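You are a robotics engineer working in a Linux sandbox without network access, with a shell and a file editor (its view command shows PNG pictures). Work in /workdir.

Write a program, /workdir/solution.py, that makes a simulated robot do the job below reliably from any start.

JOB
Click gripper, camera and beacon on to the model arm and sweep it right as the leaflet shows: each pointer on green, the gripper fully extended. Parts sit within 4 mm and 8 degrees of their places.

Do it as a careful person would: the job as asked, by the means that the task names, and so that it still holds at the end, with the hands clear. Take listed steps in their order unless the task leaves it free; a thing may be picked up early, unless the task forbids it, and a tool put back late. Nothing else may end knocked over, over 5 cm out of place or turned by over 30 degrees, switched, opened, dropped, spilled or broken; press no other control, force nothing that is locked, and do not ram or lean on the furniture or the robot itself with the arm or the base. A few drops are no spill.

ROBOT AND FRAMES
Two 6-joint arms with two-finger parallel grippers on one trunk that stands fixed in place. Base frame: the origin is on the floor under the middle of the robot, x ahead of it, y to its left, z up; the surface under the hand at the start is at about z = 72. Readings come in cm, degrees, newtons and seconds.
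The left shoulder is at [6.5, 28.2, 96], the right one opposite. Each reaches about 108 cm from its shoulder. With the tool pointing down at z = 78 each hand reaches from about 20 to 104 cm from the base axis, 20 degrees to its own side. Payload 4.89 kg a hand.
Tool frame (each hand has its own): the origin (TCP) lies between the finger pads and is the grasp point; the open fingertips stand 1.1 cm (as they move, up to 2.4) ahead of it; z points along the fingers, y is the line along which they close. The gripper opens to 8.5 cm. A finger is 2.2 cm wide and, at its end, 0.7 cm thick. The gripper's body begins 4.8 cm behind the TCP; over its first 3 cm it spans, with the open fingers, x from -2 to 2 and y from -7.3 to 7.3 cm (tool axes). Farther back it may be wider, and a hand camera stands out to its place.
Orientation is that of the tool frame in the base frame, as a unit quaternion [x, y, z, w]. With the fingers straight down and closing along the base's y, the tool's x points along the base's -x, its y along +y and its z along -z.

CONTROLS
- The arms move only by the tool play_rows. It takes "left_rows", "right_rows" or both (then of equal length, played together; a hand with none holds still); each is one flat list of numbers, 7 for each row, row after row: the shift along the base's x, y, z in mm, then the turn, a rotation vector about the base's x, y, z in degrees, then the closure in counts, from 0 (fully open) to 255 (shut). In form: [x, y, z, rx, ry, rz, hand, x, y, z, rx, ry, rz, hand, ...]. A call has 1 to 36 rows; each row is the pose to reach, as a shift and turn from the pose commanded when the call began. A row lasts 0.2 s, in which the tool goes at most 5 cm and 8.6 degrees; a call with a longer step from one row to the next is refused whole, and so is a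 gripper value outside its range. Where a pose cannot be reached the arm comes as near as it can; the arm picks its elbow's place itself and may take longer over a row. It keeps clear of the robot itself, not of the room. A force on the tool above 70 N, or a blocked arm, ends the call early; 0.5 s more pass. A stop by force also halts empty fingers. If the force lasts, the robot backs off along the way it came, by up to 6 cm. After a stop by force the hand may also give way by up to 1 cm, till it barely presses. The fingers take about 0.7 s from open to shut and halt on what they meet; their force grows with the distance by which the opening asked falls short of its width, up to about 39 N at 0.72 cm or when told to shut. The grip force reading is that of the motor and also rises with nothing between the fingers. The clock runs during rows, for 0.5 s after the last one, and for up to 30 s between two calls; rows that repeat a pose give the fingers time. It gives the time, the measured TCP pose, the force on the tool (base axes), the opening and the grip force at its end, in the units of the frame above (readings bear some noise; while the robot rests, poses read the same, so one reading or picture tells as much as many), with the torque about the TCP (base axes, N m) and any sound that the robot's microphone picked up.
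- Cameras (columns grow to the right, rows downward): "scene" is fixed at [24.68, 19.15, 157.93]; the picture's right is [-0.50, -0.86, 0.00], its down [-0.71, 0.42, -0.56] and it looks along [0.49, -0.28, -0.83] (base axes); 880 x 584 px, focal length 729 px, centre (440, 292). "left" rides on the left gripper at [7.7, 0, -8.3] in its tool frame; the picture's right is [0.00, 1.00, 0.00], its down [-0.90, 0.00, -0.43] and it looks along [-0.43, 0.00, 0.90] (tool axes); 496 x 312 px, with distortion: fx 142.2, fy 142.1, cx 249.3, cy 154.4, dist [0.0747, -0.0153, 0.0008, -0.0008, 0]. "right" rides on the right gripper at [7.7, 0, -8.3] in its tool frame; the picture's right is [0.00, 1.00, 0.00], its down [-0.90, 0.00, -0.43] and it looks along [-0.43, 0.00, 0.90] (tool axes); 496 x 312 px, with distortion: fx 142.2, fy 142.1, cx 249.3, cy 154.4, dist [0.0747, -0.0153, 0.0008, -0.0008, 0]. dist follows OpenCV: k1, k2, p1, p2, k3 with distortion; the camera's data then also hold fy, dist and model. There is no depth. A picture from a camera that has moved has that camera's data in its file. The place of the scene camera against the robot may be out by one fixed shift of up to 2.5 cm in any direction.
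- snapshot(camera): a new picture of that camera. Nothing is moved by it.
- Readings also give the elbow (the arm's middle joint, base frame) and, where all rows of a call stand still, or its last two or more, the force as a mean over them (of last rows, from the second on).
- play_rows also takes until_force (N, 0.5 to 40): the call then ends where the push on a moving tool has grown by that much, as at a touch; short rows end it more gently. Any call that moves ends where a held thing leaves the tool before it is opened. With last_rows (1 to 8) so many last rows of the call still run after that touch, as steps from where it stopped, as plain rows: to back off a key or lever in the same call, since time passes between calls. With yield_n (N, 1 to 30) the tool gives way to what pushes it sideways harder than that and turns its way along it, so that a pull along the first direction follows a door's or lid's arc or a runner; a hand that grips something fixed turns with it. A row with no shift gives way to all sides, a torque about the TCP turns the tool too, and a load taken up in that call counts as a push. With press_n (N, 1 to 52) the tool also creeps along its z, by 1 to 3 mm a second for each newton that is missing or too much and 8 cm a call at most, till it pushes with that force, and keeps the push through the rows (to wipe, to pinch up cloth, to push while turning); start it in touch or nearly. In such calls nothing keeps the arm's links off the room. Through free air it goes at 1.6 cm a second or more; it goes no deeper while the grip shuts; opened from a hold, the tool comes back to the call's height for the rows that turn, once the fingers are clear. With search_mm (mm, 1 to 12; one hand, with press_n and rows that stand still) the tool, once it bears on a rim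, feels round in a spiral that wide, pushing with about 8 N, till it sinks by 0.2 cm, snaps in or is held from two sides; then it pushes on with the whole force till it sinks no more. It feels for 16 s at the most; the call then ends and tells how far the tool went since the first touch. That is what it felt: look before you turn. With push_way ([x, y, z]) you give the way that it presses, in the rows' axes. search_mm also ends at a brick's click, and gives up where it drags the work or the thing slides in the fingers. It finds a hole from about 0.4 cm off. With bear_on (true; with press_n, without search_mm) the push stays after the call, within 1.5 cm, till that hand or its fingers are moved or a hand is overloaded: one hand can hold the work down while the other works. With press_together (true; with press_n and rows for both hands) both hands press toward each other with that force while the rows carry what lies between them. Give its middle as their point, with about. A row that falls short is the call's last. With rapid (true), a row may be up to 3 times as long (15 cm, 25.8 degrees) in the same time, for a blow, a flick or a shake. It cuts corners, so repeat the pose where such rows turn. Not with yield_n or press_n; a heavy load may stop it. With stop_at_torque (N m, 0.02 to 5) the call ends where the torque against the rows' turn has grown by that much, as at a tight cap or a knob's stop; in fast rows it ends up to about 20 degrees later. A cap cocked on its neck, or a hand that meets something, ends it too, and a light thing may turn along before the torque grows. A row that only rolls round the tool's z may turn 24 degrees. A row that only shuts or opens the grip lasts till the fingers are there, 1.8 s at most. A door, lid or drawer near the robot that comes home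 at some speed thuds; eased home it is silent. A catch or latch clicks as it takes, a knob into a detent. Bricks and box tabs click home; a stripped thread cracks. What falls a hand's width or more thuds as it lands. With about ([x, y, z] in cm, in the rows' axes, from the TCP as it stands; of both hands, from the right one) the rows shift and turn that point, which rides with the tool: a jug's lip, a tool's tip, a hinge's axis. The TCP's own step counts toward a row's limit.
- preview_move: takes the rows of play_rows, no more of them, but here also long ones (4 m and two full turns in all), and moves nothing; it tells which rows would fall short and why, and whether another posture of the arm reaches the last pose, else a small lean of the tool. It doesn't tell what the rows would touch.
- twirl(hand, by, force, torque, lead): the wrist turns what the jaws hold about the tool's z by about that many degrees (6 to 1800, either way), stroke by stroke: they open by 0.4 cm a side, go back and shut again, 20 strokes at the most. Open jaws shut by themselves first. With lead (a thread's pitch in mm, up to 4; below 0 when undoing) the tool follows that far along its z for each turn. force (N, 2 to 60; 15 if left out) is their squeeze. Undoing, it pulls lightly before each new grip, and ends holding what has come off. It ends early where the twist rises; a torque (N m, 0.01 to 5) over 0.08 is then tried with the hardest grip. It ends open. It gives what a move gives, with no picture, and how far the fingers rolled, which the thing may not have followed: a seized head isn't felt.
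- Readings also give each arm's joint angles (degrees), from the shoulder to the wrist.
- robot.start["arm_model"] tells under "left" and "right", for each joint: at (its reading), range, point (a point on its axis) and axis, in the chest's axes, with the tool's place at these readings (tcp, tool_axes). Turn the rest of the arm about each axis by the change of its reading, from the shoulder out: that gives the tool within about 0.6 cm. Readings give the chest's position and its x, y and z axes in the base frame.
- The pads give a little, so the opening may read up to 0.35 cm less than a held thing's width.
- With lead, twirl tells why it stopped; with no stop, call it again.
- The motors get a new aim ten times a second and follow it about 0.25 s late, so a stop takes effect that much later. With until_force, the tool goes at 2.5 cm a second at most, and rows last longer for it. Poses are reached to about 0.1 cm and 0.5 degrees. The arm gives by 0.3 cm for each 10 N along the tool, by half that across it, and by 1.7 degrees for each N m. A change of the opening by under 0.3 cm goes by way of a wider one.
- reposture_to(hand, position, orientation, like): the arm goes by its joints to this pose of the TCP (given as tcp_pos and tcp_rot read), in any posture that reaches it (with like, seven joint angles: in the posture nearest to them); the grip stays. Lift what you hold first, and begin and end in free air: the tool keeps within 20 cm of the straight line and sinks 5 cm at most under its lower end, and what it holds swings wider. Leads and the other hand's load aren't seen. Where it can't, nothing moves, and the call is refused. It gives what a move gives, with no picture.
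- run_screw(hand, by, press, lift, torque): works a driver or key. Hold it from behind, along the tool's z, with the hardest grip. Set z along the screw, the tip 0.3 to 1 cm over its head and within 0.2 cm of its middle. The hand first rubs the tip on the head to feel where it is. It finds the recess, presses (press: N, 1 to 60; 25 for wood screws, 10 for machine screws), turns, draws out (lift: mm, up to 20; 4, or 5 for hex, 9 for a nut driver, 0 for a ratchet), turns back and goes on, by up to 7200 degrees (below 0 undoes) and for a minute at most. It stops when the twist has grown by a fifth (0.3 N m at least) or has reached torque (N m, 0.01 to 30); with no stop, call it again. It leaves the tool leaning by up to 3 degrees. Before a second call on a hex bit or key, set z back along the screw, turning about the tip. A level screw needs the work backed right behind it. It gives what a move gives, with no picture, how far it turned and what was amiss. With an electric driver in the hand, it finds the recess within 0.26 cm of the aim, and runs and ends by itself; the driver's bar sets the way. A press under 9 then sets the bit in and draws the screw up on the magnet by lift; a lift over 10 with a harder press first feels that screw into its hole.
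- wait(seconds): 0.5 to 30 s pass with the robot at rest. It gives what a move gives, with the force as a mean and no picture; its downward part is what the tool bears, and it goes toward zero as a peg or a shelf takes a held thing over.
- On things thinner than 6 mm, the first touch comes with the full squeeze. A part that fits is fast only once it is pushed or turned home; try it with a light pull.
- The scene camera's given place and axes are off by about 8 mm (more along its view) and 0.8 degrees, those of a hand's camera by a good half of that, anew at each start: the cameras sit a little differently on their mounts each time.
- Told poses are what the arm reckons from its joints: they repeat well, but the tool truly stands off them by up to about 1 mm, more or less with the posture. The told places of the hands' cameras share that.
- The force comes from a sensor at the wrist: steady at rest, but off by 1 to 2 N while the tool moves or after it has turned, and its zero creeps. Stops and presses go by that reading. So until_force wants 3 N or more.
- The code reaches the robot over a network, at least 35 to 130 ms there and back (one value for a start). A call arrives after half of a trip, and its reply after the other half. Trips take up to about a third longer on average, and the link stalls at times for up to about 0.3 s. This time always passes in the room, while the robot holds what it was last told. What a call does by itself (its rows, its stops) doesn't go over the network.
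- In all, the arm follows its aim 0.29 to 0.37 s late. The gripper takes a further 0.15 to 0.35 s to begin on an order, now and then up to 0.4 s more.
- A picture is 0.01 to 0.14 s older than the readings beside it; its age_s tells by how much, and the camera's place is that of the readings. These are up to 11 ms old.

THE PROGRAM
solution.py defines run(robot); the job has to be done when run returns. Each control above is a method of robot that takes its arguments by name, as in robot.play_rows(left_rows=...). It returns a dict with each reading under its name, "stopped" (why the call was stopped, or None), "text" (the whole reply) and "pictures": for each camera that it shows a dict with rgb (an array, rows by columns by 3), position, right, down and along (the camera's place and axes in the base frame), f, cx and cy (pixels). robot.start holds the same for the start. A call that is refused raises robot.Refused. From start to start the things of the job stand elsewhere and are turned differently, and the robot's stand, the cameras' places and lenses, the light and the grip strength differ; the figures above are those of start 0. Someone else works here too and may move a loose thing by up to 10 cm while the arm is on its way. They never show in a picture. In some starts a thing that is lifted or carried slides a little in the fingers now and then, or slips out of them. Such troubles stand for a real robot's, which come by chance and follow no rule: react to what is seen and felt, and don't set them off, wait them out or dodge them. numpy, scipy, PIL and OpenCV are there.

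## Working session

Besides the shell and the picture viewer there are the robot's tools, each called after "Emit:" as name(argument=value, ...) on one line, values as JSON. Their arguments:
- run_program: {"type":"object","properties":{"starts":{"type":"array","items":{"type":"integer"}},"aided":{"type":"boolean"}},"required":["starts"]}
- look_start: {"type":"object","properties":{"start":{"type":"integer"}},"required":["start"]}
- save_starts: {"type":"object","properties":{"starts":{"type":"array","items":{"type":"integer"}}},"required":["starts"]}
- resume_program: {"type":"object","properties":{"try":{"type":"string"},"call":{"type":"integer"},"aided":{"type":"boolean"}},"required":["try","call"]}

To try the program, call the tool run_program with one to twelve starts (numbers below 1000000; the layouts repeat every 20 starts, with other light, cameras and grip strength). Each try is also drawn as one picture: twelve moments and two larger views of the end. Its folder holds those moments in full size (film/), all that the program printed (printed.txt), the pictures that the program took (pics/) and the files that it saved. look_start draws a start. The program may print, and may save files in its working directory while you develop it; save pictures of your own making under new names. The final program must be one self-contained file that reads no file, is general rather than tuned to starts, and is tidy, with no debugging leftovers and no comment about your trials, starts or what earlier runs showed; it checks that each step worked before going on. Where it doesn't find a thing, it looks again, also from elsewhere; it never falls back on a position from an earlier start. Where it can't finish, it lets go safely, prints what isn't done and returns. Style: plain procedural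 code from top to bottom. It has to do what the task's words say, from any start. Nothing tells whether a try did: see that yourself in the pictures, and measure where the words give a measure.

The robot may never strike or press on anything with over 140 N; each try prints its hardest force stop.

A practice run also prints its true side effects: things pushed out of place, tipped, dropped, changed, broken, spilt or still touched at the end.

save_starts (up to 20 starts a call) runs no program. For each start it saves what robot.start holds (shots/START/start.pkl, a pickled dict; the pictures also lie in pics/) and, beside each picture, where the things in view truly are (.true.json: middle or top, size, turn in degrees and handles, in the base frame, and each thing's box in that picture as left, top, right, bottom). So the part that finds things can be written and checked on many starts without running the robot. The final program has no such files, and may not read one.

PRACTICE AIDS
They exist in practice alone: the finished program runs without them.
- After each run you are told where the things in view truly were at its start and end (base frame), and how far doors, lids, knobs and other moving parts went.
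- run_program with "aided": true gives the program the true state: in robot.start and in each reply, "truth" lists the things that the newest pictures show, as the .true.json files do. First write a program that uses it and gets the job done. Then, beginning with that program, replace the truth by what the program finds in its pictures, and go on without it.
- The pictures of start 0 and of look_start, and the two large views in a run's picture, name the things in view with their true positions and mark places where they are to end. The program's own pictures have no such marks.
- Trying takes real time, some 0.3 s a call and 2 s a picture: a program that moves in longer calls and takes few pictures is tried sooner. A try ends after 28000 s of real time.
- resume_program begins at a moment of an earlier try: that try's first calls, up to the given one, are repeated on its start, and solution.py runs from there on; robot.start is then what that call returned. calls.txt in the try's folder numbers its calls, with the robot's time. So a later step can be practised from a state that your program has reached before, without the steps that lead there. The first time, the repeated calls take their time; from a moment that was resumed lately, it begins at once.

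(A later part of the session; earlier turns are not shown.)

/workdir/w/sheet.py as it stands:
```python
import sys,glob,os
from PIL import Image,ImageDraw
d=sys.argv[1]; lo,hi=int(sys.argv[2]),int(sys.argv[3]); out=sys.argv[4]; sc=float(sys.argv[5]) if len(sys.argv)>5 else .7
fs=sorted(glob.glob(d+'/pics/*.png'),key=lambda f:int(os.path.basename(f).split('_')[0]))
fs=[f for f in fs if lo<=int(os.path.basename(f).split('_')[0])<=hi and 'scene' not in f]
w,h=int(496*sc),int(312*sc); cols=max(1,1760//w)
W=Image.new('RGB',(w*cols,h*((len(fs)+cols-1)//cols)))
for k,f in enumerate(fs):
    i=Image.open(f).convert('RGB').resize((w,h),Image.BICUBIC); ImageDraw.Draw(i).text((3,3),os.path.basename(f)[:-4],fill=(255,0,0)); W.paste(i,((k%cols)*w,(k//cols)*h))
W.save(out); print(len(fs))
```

Emit:
run_program(starts=[242,243,244,247,248,249,250,253,256,257,259,260])

```text
start 242: the program ran to its end; ended at 631 s after 265 calls; force stops 0; side effects: none; picture: runs/039_start242/film.png
truly, at the start (base frame, cm): beacon middle [76.1, 17.7, 73.9], turned -165.0 degrees; model gripper middle [83.4, 10.4, 74.2], turned 97.0 degrees; model camera middle [64.8, 10.6, 73.9], turned 53.0 degrees; parts block middle [62.7, 17.1, 72.6], turned -87.0 degrees; slide middle [90.2, 9.0, 86.9], slid to -0.0 (shut 0.0, open 3.0); wrist middle [90.8, 9.6, 84.7], turned to 90.0 degrees (shut -30.0, open 90.0); forearm middle [89.0, 7.8, 82.5], turned to -0.0 degrees (shut 0.0, open 110.0); upper arm middle [82.8, 1.6, 82.5], turned to -90.0 degrees (shut -90.0, open 45.0); turret middle [77.5, -3.7, 81.0], turned to -45.0 degrees (shut -45.0, open 0.0)
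truly, at the end (base frame, cm): beacon middle [72.7, 0.8, 75.1], turned -143.0 degrees; model gripper middle [77.4, -23.2, 93.3], turned 180.0 degrees; model camera middle [77.4, -18.1, 97.8], turned 0.0 degrees; slide middle [77.4, -20.6, 94.0], slid to 3.0 (shut 0.0, open 3.0); wrist middle [77.4, -15.9, 96.1], turned to 45.2 degrees (shut -30.0, open 90.0); forearm middle [77.5, -12.0, 95.1], turned to 45.3 degrees (shut 0.0, open 110.0); parts block middle [62.7, 17.1, 72.6], turned -87.0 degrees; upper arm middle [77.5, -5.6, 89.8], turned to 14.8 degrees (shut -90.0, open 45.0)
truly, parts that move: slide slides from 0 (shut) to 30 (open) mm: -0 at the start, -0 to 30 on the way, 30 at the end; wrist turns from -30 (shut) to 90 (open) degrees: 90 at the start, 45.2 to 90 on the way, 45.2 at the end; forearm turns from 0 (shut) to 110 (open) degrees: -0 at the start, -0 to 46.1 on the way, 45.3 at the end; upper arm turns from -90 (shut) to 45 (open) degrees: -90 at the start, -90 to 14.8 on the way, 14.8 at the end; turret turns from -45 (shut) to 0 (open) degrees: -45 at the start, -45 to 0 on the way, -0.3 at the end
Done.

start 243: the program ran to its end; ended at 639 s after 263 calls; force stops 0; side effects: none; picture: runs/039_start243/film.png
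truly, at the start (base frame, cm): beacon middle [77.3, 15.2, 73.9], turned -132.0 degrees; model gripper middle [62.9, -0.3, 74.2], turned 5.0 degrees; model camera middle [74.3, 10.2, 73.9], turned -150.0 degrees; turret middle [72.5, -13.7, 81.0], turned to -45.0 degrees (shut -45.0, open 0.0); upper arm middle [77.8, -8.4, 82.5], turned to -90.0 degrees (shut -90.0, open 45.0); slide middle [85.2, -1.0, 86.9], slid to -0.0 (shut 0.0, open 3.0); forearm middle [84.0, -2.2, 82.5], turned to -0.0 degrees (shut 0.0, open 110.0); wrist middle [85.8, -0.4, 84.7], turned to 90.0 degrees (shut -30.0, open 90.0); parts block middle [68.5, 12.3, 72.6], turned -90.0 degrees; arm leaflet middle [96.6, 10.7, 85.3], turned -73.0 degrees
truly, at the end (base frame, cm): beacon middle [67.7, -9.2, 75.1], turned 138.0 degrees; model gripper middle [72.3, -33.3, 93.1], turned 0.0 degrees; model camera middle [72.4, -28.3, 97.6], turned -1.0 degrees; wrist middle [72.4, -26.0, 95.9], turned to 44.2 degrees (shut -30.0, open 90.0); slide middle [72.4, -30.8, 93.8], slid to 3.0 (shut 0.0, open 3.0); forearm middle [72.4, -22.2, 94.9], turned to 45.8 degrees (shut 0.0, open 110.0); upper arm middle [72.5, -15.7, 89.8], turned to 15.5 degrees (shut -90.0, open 45.0); turret middle [72.5, -13.7, 81.0], turned to -0.5 degrees (shut -45.0, open 0.0); parts block middle [68.5, 12.3, 72.6], turned -90.0 degrees
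truly, parts that move: turret turns from -45 (shut) to 0 (open) degrees: -45 at the start, -45 to 0 on the way, -0.5 at the end; upper arm turns from -90 (shut) to 45 (open) degrees: -90 at the start, -90 to 15.5 on the way, 15.5 at the end; slide slides from 0 (shut) to 30 (open) mm: -0 at the start, -0 to 30 on the way, 30 at the end; forearm turns from 0 (shut) to 110 (open) degrees: -0 at the start, -0 to 46.4 on the way, 45.8 at the end; wrist turns from -30 (shut) to 90 (open) degrees: 90 at the start, 44.2 to 90 on the way, 44.2 at the end
Done.

start 244: the program ran to its end; ended at 707 s after 283 calls; force stops 0; side effects: none; picture: runs/039_start244/film.png
truly, at the start (base frame, cm): beacon middle [70.3, 19.6, 74.1], turned -115.0 degrees; model gripper middle [68.7, -0.7, 74.2], turned 49.0 degrees; model camera middle [75.0, 7.4, 73.9], turned -88.0 degrees; turret middle [72.5, -13.7, 81.0], turned to -45.0 degrees (shut -45.0, open 0.0); upper arm middle [77.8, -8.4, 82.5], turned to -90.0 degrees (shut -90.0, open 45.0); slide middle [85.2, -1.0, 86.9], slid to -0.0 (shut 0.0, open 3.0); forearm middle [84.0, -2.2, 82.5], turned to -0.0 degrees (shut 0.0, open 110.0); wrist middle [85.8, -0.4, 84.7], turned to 90.0 degrees (shut -30.0, open 90.0); parts block middle [69.0, 16.9, 72.6], turned -115.0 degrees
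truly, at the end (base frame, cm): beacon middle [67.7, -9.2, 75.1], turned 125.0 degrees; model gripper middle [72.5, -33.2, 93.9], turned -180.0 degrees; model camera middle [72.5, -27.9, 98.2], turned 0.0 degrees; wrist middle [72.5, -25.7, 96.4], turned to 43.7 degrees (shut -30.0, open 90.0); slide middle [72.5, -30.6, 94.5], slid to 3.0 (shut 0.0, open 3.0); forearm middle [72.5, -22.0, 95.2], turned to 44.0 degrees (shut 0.0, open 110.0); upper arm middle [72.5, -15.6, 89.8], turned to 14.8 degrees (shut -90.0, open 45.0); turret middle [72.5, -13.7, 81.0], turned to -0.0 degrees (shut -45.0, open 0.0); parts block middle [69.0, 16.9, 72.6], turned -115.0 degrees
truly, parts that move: turret turns from -45 (shut) to 0 (open) degrees: -45 at the start, -45 to 0 on the way, -0 at the end; upper arm turns from -90 (shut) to 45 (open) degrees: -90 at the start, -90 to 14.8 on the way, 14.8 at the end; slide slides from 0 (shut) to 30 (open) mm: -0 at the start, -0 to 30 on the way, 30 at the end; forearm turns from 0 (shut) to 110 (open) degrees: -0 at the start, -0 to 46.3 on the way, 44 at the end; wrist turns from -30 (shut) to 90 (open) degrees: 90 at the start, 43.7 to 90 on the way, 43.7 at the end
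Done.

start 247: the program ran to its end; ended at 1103 s after 423 calls; force stops 0; side effects: none; picture: runs/039_start247/film.png
truly, at the start (base frame, cm): beacon middle [78.6, 12.3, 73.9], turned 128.0 degrees; model gripper middle [71.3, -8.6, 74.2], turned -149.0 degrees; model camera middle [67.8, 8.5, 73.9], turned 66.0 degrees; turret middle [67.5, -18.7, 81.0], turned to -45.0 degrees (shut -45.0, open 0.0); upper arm middle [72.8, -13.4, 82.5], turned to -90.0 degrees (shut -90.0, open 45.0); slide middle [80.2, -6.0, 86.9], slid to -0.0 (shut 0.0, open 3.0); forearm middle [79.0, -7.2, 82.5], turned to -0.0 degrees (shut 0.0, open 110.0); wrist middle [80.8, -5.4, 84.7], turned to 90.0 degrees (shut -30.0, open 90.0); parts block middle [63.5, 7.3, 72.6], turned -90.0 degrees
truly, at the end (base frame, cm): beacon middle [62.7, -14.2, 75.1], turned -59.0 degrees; model gripper middle [67.3, -38.2, 92.9], turned -1.0 degrees; model camera middle [67.4, -33.2, 97.5], turned 179.0 degrees; wrist middle [67.4, -31.0, 95.9], turned to 46.3 degrees (shut -30.0, open 90.0); forearm middle [67.4, -27.1, 95.0], turned to 45.7 degrees (shut 0.0, open 110.0); slide middle [67.3, -35.7, 93.6], slid to 3.0 (shut 0.0, open 3.0); upper arm middle [67.5, -20.7, 89.8], turned to 15.2 degrees (shut -90.0, open 45.0); turret middle [67.5, -18.7, 81.0], turned to -0.6 degrees (shut -45.0, open 0.0); parts block middle [63.5, 7.3, 72.6], turned -90.0 degrees
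truly, parts that move: turret turns from -45 (shut) to 0 (open) degrees: -45 at the start, -45 to 0 on the way, -0.6 at the end; upper arm turns from -90 (shut) to 45 (open) degrees: -90 at the start, -90 to 15.2 on the way, 15.2 at the end; slide slides from 0 (shut) to 30 (open) mm: -0 at the start, -0 to 30 on the way, 30 at the end; forearm turns from 0 (shut) to 110 (open) degrees: -0 at the start, -0 to 46.9 on the way, 45.7 at the end; wrist turns from -30 (shut) to 90 (open) degrees: 90 at the start, 46.3 to 90 on the way, 46.3 at the end
Done.

start 248: the program ran to its end; ended at 643 s after 262 calls; force stops 0; side effects: none; picture: runs/039_start248/film.png
truly, at the start (base frame, cm): beacon middle [66.6, 30.2, 73.9], turned 115.0 degrees; model gripper middle [60.1, -3.5, 74.2], turned -148.0 degrees; model camera middle [63.3, 18.7, 73.9], turned 44.0 degrees; parts block middle [68.5, 17.3, 72.6], turned -90.0 degrees; turret middle [72.5, -8.7, 81.0], turned to -45.0 degrees (shut -45.0, open 0.0); upper arm middle [77.8, -3.4, 82.5], turned to -90.0 degrees (shut -90.0, open 45.0); slide middle [85.2, 4.0, 86.9], slid to -0.0 (shut 0.0, open 3.0); wrist middle [85.8, 4.6, 84.7], turned to 90.0 degrees (shut -30.0, open 90.0); forearm middle [84.0, 2.8, 82.5], turned to -0.0 degrees (shut 0.0, open 110.0)
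truly, at the end (base frame, cm): beacon middle [67.7, -4.2, 75.1], turned 118.0 degrees; model gripper middle [72.5, -28.3, 92.9], turned 180.0 degrees; model camera middle [72.5, -23.3, 97.5], turned 0.0 degrees; slide middle [72.5, -25.8, 93.7], slid to 3.0 (shut 0.0, open 3.0); wrist middle [72.5, -21.0, 95.9], turned to 45.6 degrees (shut -30.0, open 90.0); forearm middle [72.5, -17.2, 95.0], turned to 45.4 degrees (shut 0.0, open 110.0); upper arm middle [72.5, -10.7, 89.7], turned to 15.6 degrees (shut -90.0, open 45.0); turret middle [72.5, -8.7, 81.0], turned to 0.0 degrees (shut -45.0, open 0.0); parts block middle [68.5, 17.3, 72.6], turned -90.0 degrees
truly, parts that move: turret turns from -45 (shut) to 0 (open) degrees: -45 at the start, -45 to 0 on the way, 0 at the end; upper arm turns from -90 (shut) to 45 (open) degrees: -90 at the start, -90 to 15.6 on the way, 15.6 at the end; slide slides from 0 (shut) to 30 (open) mm: -0 at the start, -0 to 30 on the way, 30 at the end; wrist turns from -30 (shut) to 90 (open) degrees: 90 at the start, 45.6 to 90 on the way, 45.6 at the end; forearm turns from 0 (shut) to 110 (open) degrees: -0 at the start, -0 to 46.9 on the way, 45.4 at the end
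Done.

start 249: the program ran to its end; ended at 688 s after 266 calls; force stops 0; side effects: none; picture: runs/039_start249/film.png
truly, at the start (base frame, cm): beacon middle [84.1, 8.8, 73.9], turned 59.0 degrees; model gripper middle [62.8, 1.7, 74.2], turned -14.0 degrees; model camera middle [75.1, 7.7, 73.9], turned 153.0 degrees; parts block middle [68.5, 12.3, 72.6], turned -90.0 degrees; turret middle [72.5, -13.7, 81.0], turned to -45.0 degrees (shut -45.0, open 0.0); slide middle [85.2, -1.0, 86.9], slid to -0.0 (shut 0.0, open 3.0); wrist middle [85.8, -0.4, 84.7], turned to 90.0 degrees (shut -30.0, open 90.0); upper arm middle [77.8, -8.4, 82.5], turned to -90.0 degrees (shut -90.0, open 45.0); forearm middle [84.0, -2.2, 82.5], turned to -0.0 degrees (shut 0.0, open 110.0)
truly, at the end (base frame, cm): beacon middle [67.7, -9.2, 75.1], turned 110.0 degrees; model gripper middle [72.4, -33.1, 93.3], turned 0.0 degrees; model camera middle [72.4, -28.0, 97.8], turned 180.0 degrees; wrist middle [72.4, -25.8, 96.1], turned to 45.5 degrees (shut -30.0, open 90.0); slide middle [72.4, -30.6, 94.0], slid to 3.0 (shut 0.0, open 3.0); forearm middle [72.5, -22.0, 95.1], turned to 45.5 degrees (shut 0.0, open 110.0); upper arm middle [72.5, -15.6, 89.8], turned to 14.5 degrees (shut -90.0, open 45.0); turret middle [72.5, -13.7, 81.0], turned to -0.3 degrees (shut -45.0, open 0.0); parts block middle [68.5, 12.3, 72.6], turned -90.0 degrees
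truly, parts that move: turret turns from -45 (shut) to 0 (open) degrees: -45 at the start, -45 to -0 on the way, -0.3 at the end; slide slides from 0 (shut) to 30 (open) mm: -0 at the start, -0 to 30 on the way, 30 at the end; wrist turns from -30 (shut) to 90 (open) degrees: 90 at the start, 45.5 to 90 on the way, 45.5 at the end; upper arm turns from -90 (shut) to 45 (open) degrees: -90 at the start, -90 to 14.5 on the way, 14.5 at the end; forearm turns from 0 (shut) to 110 (open) degrees: -0 at the start, -0 to 46.4 on the way, 45.5 at the end
Done.

start 250: the program ran to its end; ended at 669 s after 262 calls; force stops 0; side effects: none; picture: runs/039_start250/film.png
truly, at the start (base frame, cm): beacon middle [69.0, 31.0, 73.9], turned -3.0 degrees; model gripper middle [75.4, 7.7, 74.2], turned -113.0 degrees; model camera middle [80.7, 15.0, 73.9], turned 124.0 degrees; parts block middle [73.5, 22.3, 72.6], turned -90.0 degrees; turret middle [77.5, -3.7, 81.0], turned to -45.0 degrees (shut -45.0, open 0.0); slide middle [90.2, 9.0, 86.9], slid to -0.0 (shut 0.0, open 3.0); wrist middle [90.8, 9.6, 84.7], turned to 90.0 degrees (shut -30.0, open 90.0); forearm middle [89.0, 7.8, 82.5], turned to -0.0 degrees (shut 0.0, open 110.0); upper arm middle [82.8, 1.6, 82.5], turned to -90.0 degrees (shut -90.0, open 45.0)
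truly, at the end (base frame, cm): beacon middle [72.7, 0.8, 75.1], turned 24.0 degrees; model gripper middle [77.5, -23.2, 93.2], turned 0.0 degrees; model camera middle [77.5, -18.1, 97.7], turned 0.0 degrees; slide middle [77.5, -20.7, 93.9], slid to 3.0 (shut 0.0, open 3.0); wrist middle [77.5, -15.9, 96.0], turned to 45.0 degrees (shut -30.0, open 90.0); forearm middle [77.5, -12.1, 95.0], turned to 45.2 degrees (shut 0.0, open 110.0); upper arm middle [77.5, -5.7, 89.8], turned to 15.2 degrees (shut -90.0, open 45.0)
truly, parts that move: turret turns from -45 (shut) to 0 (open) degrees: -45 at the start, -45 to 0 on the way, -0.1 at the end; slide slides from 0 (shut) to 30 (open) mm: -0 at the start, -0 to 30 on the way, 30 at the end; wrist turns from -30 (shut) to 90 (open) degrees: 90 at the start, 45 to 90 on the way, 45 at the end; forearm turns from 0 (shut) to 110 (open) degrees: -0 at the start, -0 to 46.1 on the way, 45.2 at the end; upper arm turns from -90 (shut) to 45 (open) degrees: -90 at the start, -90 to 15.2 on the way, 15.2 at the end
Done.

start 253: the program ran to its end; ended at 768 s after 320 calls; force stops 0; side effects: none; picture: runs/039_start253/film.png
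truly, at the start (base frame, cm): beacon middle [83.1, 29.2, 73.9], turned -36.0 degrees; model gripper middle [60.6, 2.2, 74.2], turned 97.0 degrees; model camera middle [78.5, 19.9, 73.9], turned -79.0 degrees; turret middle [77.5, 1.3, 81.0], turned to -45.0 degrees (shut -45.0, open 0.0); parts block middle [73.5, 27.3, 72.6], turned -90.0 degrees; upper arm middle [82.8, 6.6, 82.5], turned to -90.0 degrees (shut -90.0, open 45.0); slide middle [90.2, 14.0, 86.9], slid to -0.0 (shut 0.0, open 3.0)
truly, at the end (base frame, cm): beacon middle [72.7, 5.8, 75.1], turned 51.0 degrees; model gripper middle [77.5, -18.4, 93.0], turned -180.0 degrees; model camera middle [77.5, -13.4, 97.5], turned -180.0 degrees; slide middle [77.5, -15.9, 93.7], slid to 3.0 (shut 0.0, open 3.0); wrist middle [77.5, -11.1, 95.8], turned to 43.8 degrees (shut -30.0, open 90.0); forearm middle [77.5, -7.3, 94.9], turned to 45.8 degrees (shut 0.0, open 110.0); parts block middle [73.5, 27.3, 72.6], turned -90.0 degrees
truly, parts that move: turret turns from -45 (shut) to 0 (open) degrees: -45 at the start, -45 to -0 on the way, -0 at the end; upper arm turns from -90 (shut) to 45 (open) degrees: -90 at the start, -90 to 15.9 on the way, 15.9 at the end; slide slides from 0 (shut) to 30 (open) mm: -0 at the start, -0 to 30 on the way, 30 at the end; wrist turns from -30 (shut) to 90 (open) degrees: 90 at the start, 43.8 to 90 on the way, 43.8 at the end; forearm turns from 0 (shut) to 110 (open) degrees: -0 at the start, -0 to 46.5 on the way, 45.8 at the end
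Done.

start 256: the program ran to its end; ended at 661 s after 263 calls; force stops 0; side effects: none; picture: runs/039_start256/film.png
truly, at the start (base frame, cm): beacon middle [76.5, 23.7, 73.9], turned -138.0 degrees; model gripper middle [63.2, 7.6, 74.2], turned 41.0 degrees; model camera middle [65.2, 24.9, 73.9], turned -174.0 degrees; parts block middle [62.1, 23.2, 72.6], turned -58.0 degrees; turret middle [77.5, -3.7, 81.0], turned to -45.0 degrees (shut -45.0, open 0.0); upper arm middle [82.8, 1.6, 82.5], turned to -90.0 degrees (shut -90.0, open 45.0)
truly, at the end (base frame, cm): beacon middle [72.7, 0.8, 75.1], turned -109.0 degrees; model gripper middle [77.5, -23.1, 93.1], turned 180.0 degrees; model camera middle [77.5, -18.1, 97.7], turned 0.0 degrees; slide middle [77.5, -20.6, 93.9], slid to 3.0 (shut 0.0, open 3.0); wrist middle [77.5, -15.8, 96.1], turned to 46.4 degrees (shut -30.0, open 90.0); parts block middle [62.1, 23.2, 72.6], turned -58.0 degrees; forearm middle [77.5, -12.0, 95.1], turned to 45.2 degrees (shut 0.0, open 110.0); upper arm middle [77.5, -5.6, 89.8], turned to 14.7 degrees (shut -90.0, open 45.0)
truly, parts that move: turret turns from -45 (shut) to 0 (open) degrees: -45 at the start, -45 to -0 on the way, -0 at the end; upper arm turns from -90 (shut) to 45 (open) degrees: -90 at the start, -90 to 14.7 on the way, 14.7 at the end; slide slides from 0 (shut) to 30 (open) mm: -0 at the start, -0 to 30 on the way, 30 at the end; wrist turns from -30 (shut) to 90 (open) degrees: 90 at the start, 46.4 to 90 on the way, 46.4 at the end; forearm turns from 0 (shut) to 110 (open) degrees: -0 at the start, -0 to 46.3 on the way, 45.2 at the end
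Done.

start 257: the program ran to its end; ended at 777 s after 317 calls; force stops 0; side effects: none; picture: runs/039_start257/film.png
truly, at the start (base frame, cm): beacon middle [70.7, 15.9, 73.1], turned -42.0 degrees; model gripper middle [73.4, -1.2, 74.2], turned -118.0 degrees; model camera middle [74.6, 3.7, 73.9], turned 99.0 degrees; turret middle [72.5, -13.7, 81.0], turned to -45.0 degrees (shut -45.0, open 0.0); parts block middle [64.2, 8.1, 72.6], turned -91.0 degrees; upper arm middle [77.8, -8.4, 82.5], turned to -90.0 degrees (shut -90.0, open 45.0); slide middle [85.2, -1.0, 86.9], slid to -0.0 (shut 0.0, open 3.0); wrist middle [85.8, -0.4, 84.7], turned to 90.0 degrees (shut -30.0, open 90.0); forearm middle [84.0, -2.2, 82.5], turned to -0.0 degrees (shut 0.0, open 110.0); arm leaflet middle [96.9, 17.1, 85.3], turned -75.0 degrees
truly, at the end (base frame, cm): beacon middle [67.7, -9.2, 75.1], turned 132.0 degrees; model gripper middle [72.5, -32.9, 93.7], turned 0.0 degrees; model camera middle [72.5, -27.8, 98.1], turned 180.0 degrees; wrist middle [72.5, -25.6, 96.4], turned to 46.0 degrees (shut -30.0, open 90.0); slide middle [72.5, -30.4, 94.3], slid to 3.0 (shut 0.0, open 3.0); forearm middle [72.5, -21.8, 95.3], turned to 44.3 degrees (shut 0.0, open 110.0); upper arm middle [72.5, -15.5, 89.8], turned to 14.1 degrees (shut -90.0, open 45.0); turret middle [72.5, -13.7, 81.0], turned to -0.1 degrees (shut -45.0, open 0.0); parts block middle [64.2, 8.1, 72.6], turned -91.0 degrees
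truly, parts that move: turret turns from -45 (shut) to 0 (open) degrees: -45 at the start, -45 to 0 on the way, -0.1 at the end; upper arm turns from -90 (shut) to 45 (open) degrees: -90 at the start, -90 to 14.1 on the way, 14.1 at the end; slide slides from 0 (shut) to 30 (open) mm: -0 at the start, -0 to 30 on the way, 30 at the end; wrist turns from -30 (shut) to 90 (open) degrees: 90 at the start, 46 to 90 on the way, 46 at the end; forearm turns from 0 (shut) to 110 (open) degrees: -0 at the start, -0 to 46.1 on the way, 44.3 at the end
Done.

start 259: the program ran to its end; ended at 712 s after 290 calls; force stops 0; side effects: none; picture: runs/039_start259/film.png
truly, at the start (base frame, cm): beacon middle [80.9, 14.3, 73.9], turned 143.0 degrees; model gripper middle [59.3, -16.8, 74.2], turned 69.0 degrees; model camera middle [77.8, -4.8, 73.9], turned 165.0 degrees; turret middle [77.5, -23.7, 81.0], turned to -45.0 degrees (shut -45.0, open 0.0); upper arm middle [82.8, -18.4, 82.5], turned to -90.0 degrees (shut -90.0, open 45.0); parts block middle [73.5, 2.3, 72.6], turned -90.0 degrees; slide middle [90.2, -11.0, 86.9], slid to -0.0 (shut 0.0, open 3.0); forearm middle [89.0, -12.2, 82.5], turned to -0.0 degrees (shut 0.0, open 110.0)
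truly, at the end (base frame, cm): beacon middle [72.7, -19.2, 75.1], turned 140.0 degrees; model gripper middle [77.5, -43.1, 94.5], turned 180.0 degrees; model camera middle [77.5, -37.6, 98.5], turned 0.0 degrees; forearm middle [77.5, -31.9, 95.3], turned to 43.2 degrees (shut 0.0, open 110.0); wrist middle [77.5, -35.6, 96.6], turned to 42.3 degrees (shut -30.0, open 90.0); slide middle [77.5, -40.6, 94.9], slid to 3.0 (shut 0.0, open 3.0); upper arm middle [77.5, -25.6, 89.8], turned to 14.5 degrees (shut -90.0, open 45.0); turret middle [77.5, -23.7, 81.0], turned to -0.1 degrees (shut -45.0, open 0.0)
truly, parts that move: turret turns from -45 (shut) to 0 (open) degrees: -45 at the start, -45 to 0 on the way, -0.1 at the end; upper arm turns from -90 (shut) to 45 (open) degrees: -90 at the start, -90 to 14.5 on the way, 14.5 at the end; slide slides from 0 (shut) to 30 (open) mm: -0 at the start, -0 to 30 on the way, 30 at the end; forearm turns from 0 (shut) to 110 (open) degrees: -0 at the start, -0 to 44.9 on the way, 43.2 at the end; wrist turns from -30 (shut) to 90 (open) degrees: 90 at the start, 42.3 to 90 on the way, 42.3 at the end
Done.

start 260: the program ran to its end; ended at 686 s after 280 calls; force stops 0; side effects: none; picture: runs/039_start260/film.png
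truly, at the start (base frame, cm): beacon middle [61.7, 14.3, 73.9], turned -30.0 degrees; model gripper middle [62.5, 3.1, 74.2], turned -49.0 degrees; model camera middle [77.6, 5.2, 73.9], turned 107.0 degrees; turret middle [72.5, -13.7, 81.0], turned to -45.0 degrees (shut -45.0, open 0.0); upper arm middle [77.8, -8.4, 82.5], turned to -90.0 degrees (shut -90.0, open 45.0); slide middle [85.2, -1.0, 86.9], slid to -0.0 (shut 0.0, open 3.0); parts block middle [74.6, 2.9, 72.6], turned -75.0 degrees; wrist middle [85.8, -0.4, 84.7], turned to 90.0 degrees (shut -30.0, open 90.0); forearm middle [84.0, -2.2, 82.5], turned to -0.0 degrees (shut 0.0, open 110.0)
truly, at the end (base frame, cm): beacon middle [67.7, -9.2, 75.1], turned -89.0 degrees; model gripper middle [72.3, -33.0, 94.6], turned -1.0 degrees; model camera middle [72.3, -27.5, 98.7], turned 179.0 degrees; wrist middle [72.4, -25.4, 96.8], turned to 43.5 degrees (shut -30.0, open 90.0); slide middle [72.3, -30.4, 95.1], slid to 3.0 (shut 0.0, open 3.0); forearm middle [72.4, -21.7, 95.5], turned to 42.5 degrees (shut 0.0, open 110.0); upper arm middle [72.5, -15.5, 89.8], turned to 14.1 degrees (shut -90.0, open 45.0); turret middle [72.5, -13.7, 81.0], turned to -0.6 degrees (shut -45.0, open 0.0)
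truly, parts that move: turret turns from -45 (shut) to 0 (open) degrees: -45 at the start, -45 to 0 on the way, -0.6 at the end; upper arm turns from -90 (shut) to 45 (open) degrees: -90 at the start, -90 to 14.1 on the way, 14.1 at the end; slide slides from 0 (shut) to 30 (open) mm: -0 at the start, -0 to 30 on the way, 30 at the end; wrist turns from -30 (shut) to 90 (open) degrees: 90 at the start, 43.5 to 90 on the way, 43.5 at the end; forearm turns from 0 (shut) to 110 (open) degrees: -0 at the start, -0 to 45.1 on the way, 42.5 at the end
Done.
```

```bash
cd /workdir/w; python sheet.py ../runs/039_start247 55 380 a.png 0.5; python sheet.py ../runs/039_start253 55 250 b.png 0.5; python sheet.py ../runs/039_start259 55 230 c.png 0.5
```

```text
83
50
42
```

View /workdir/runs/039_start247/film.png

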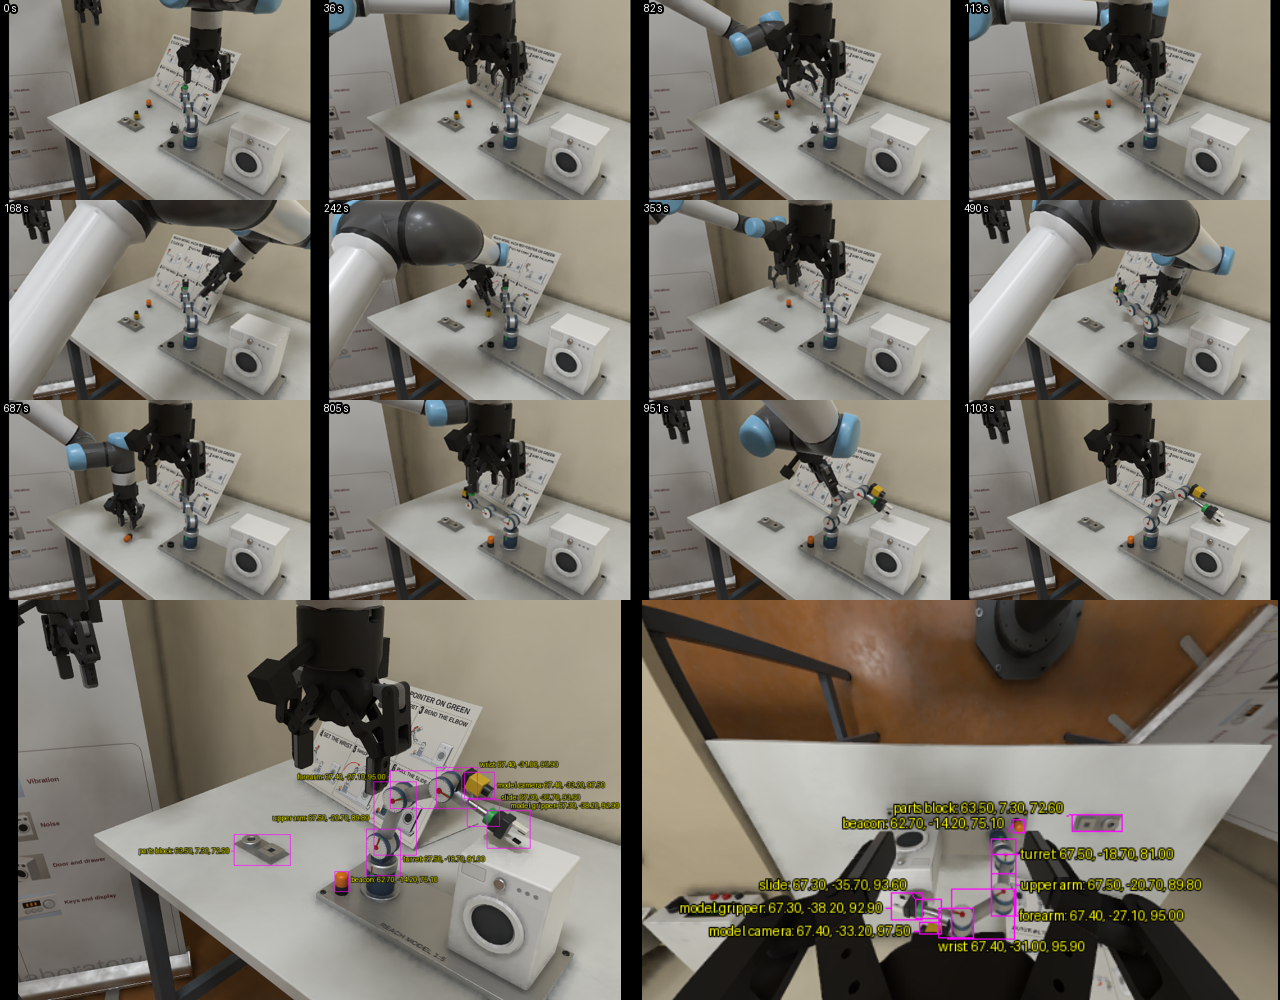

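View /workdir/w/a.png

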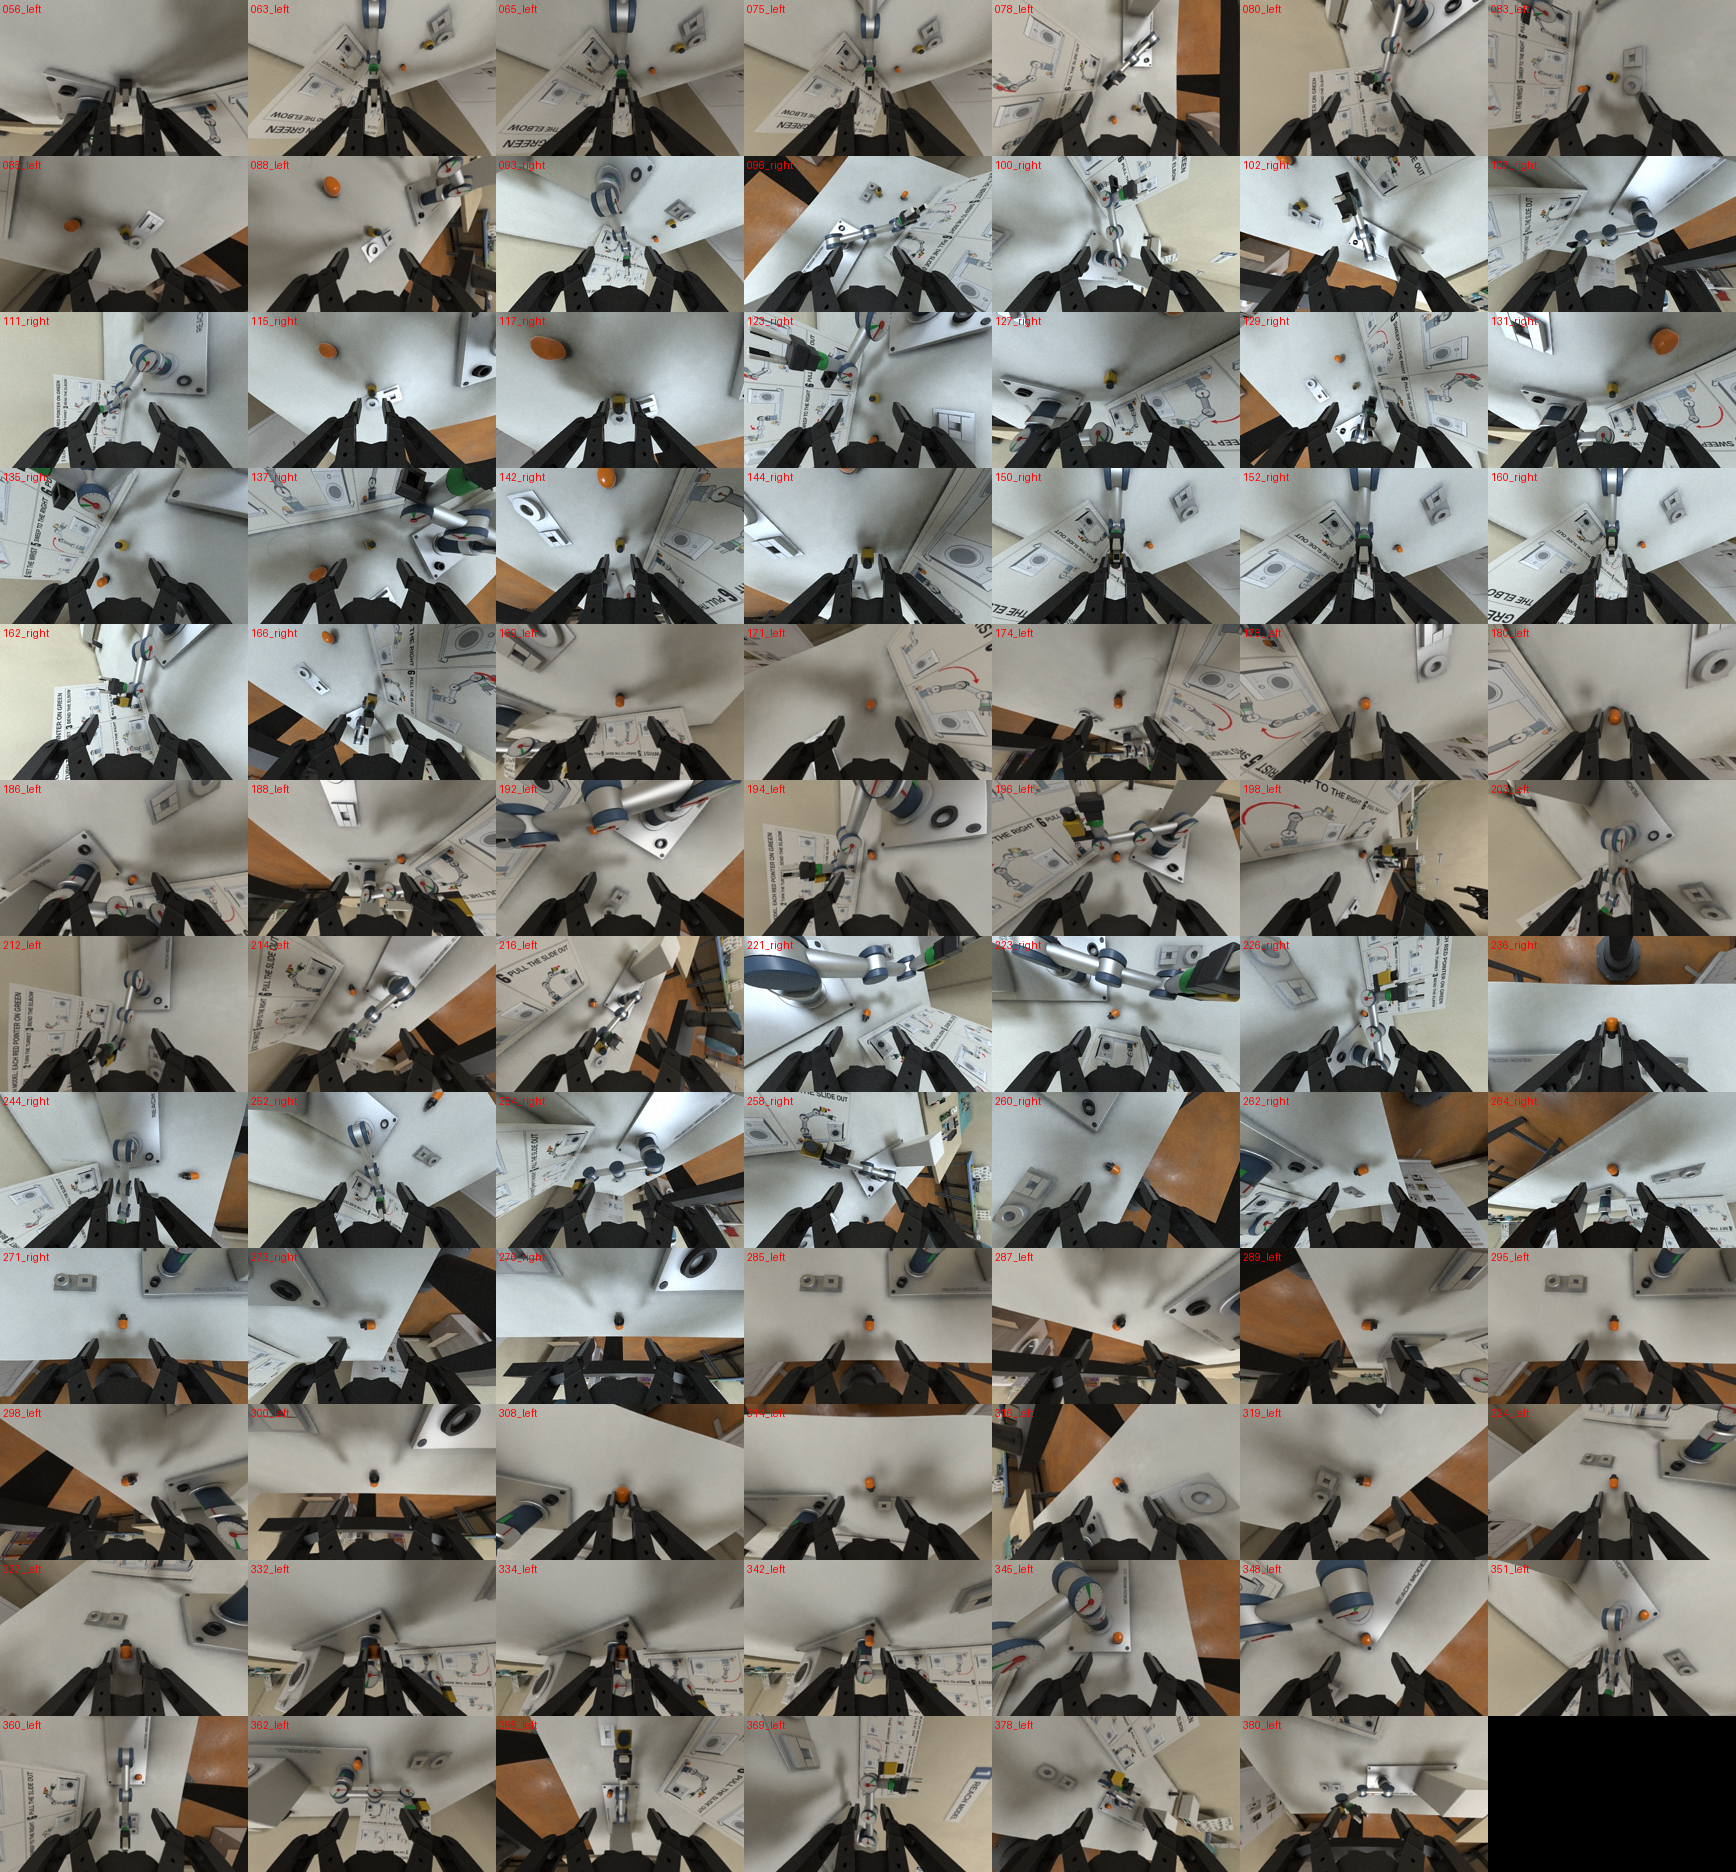

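View /workdir/w/b.png

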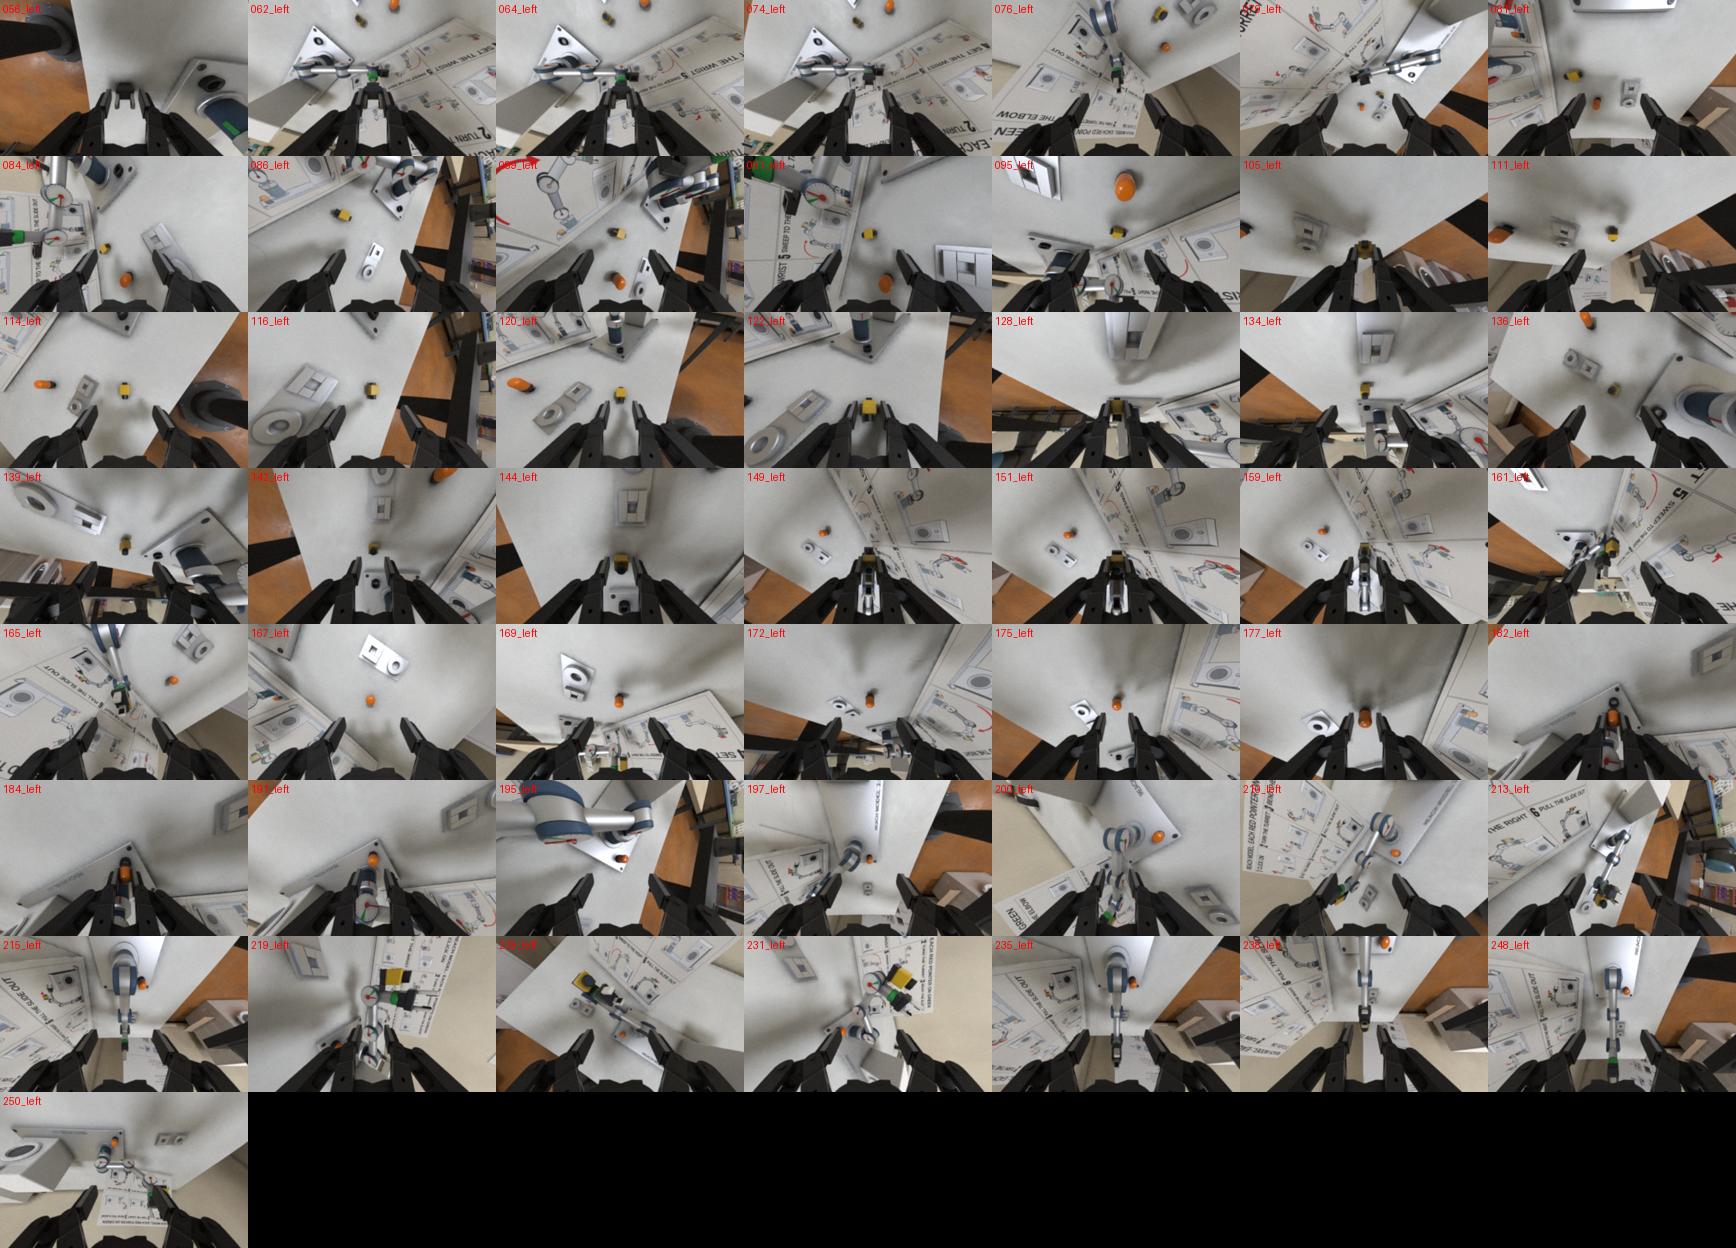

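View /workdir/w/c.png

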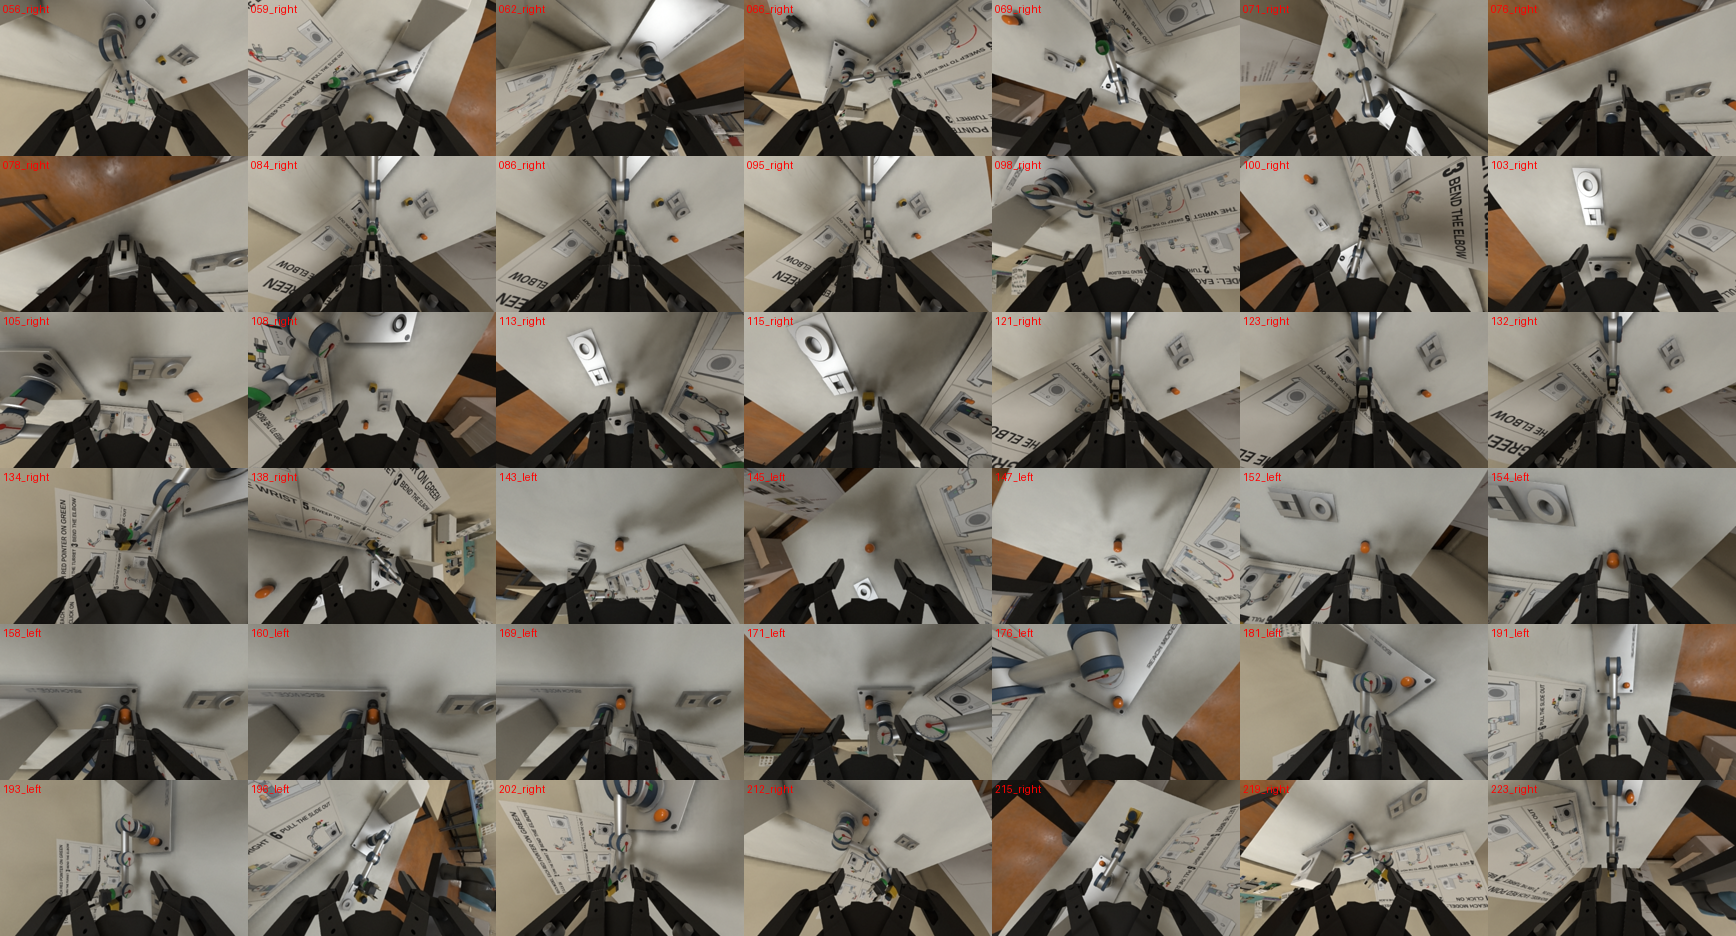

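```bash
cd /workdir/w; python sheet.py ../runs/039_start253 0 86 a.png 0.7; ls ../runs/039_start253/film
```

```text
29
00_0s.png
01_21s.png
02_65s.png
03_93s.png
04_124s.png
05_182s.png
06_229s.png
07_323s.png
08_405s.png
09_517s.png
10_728s.png
11_768s.png
```

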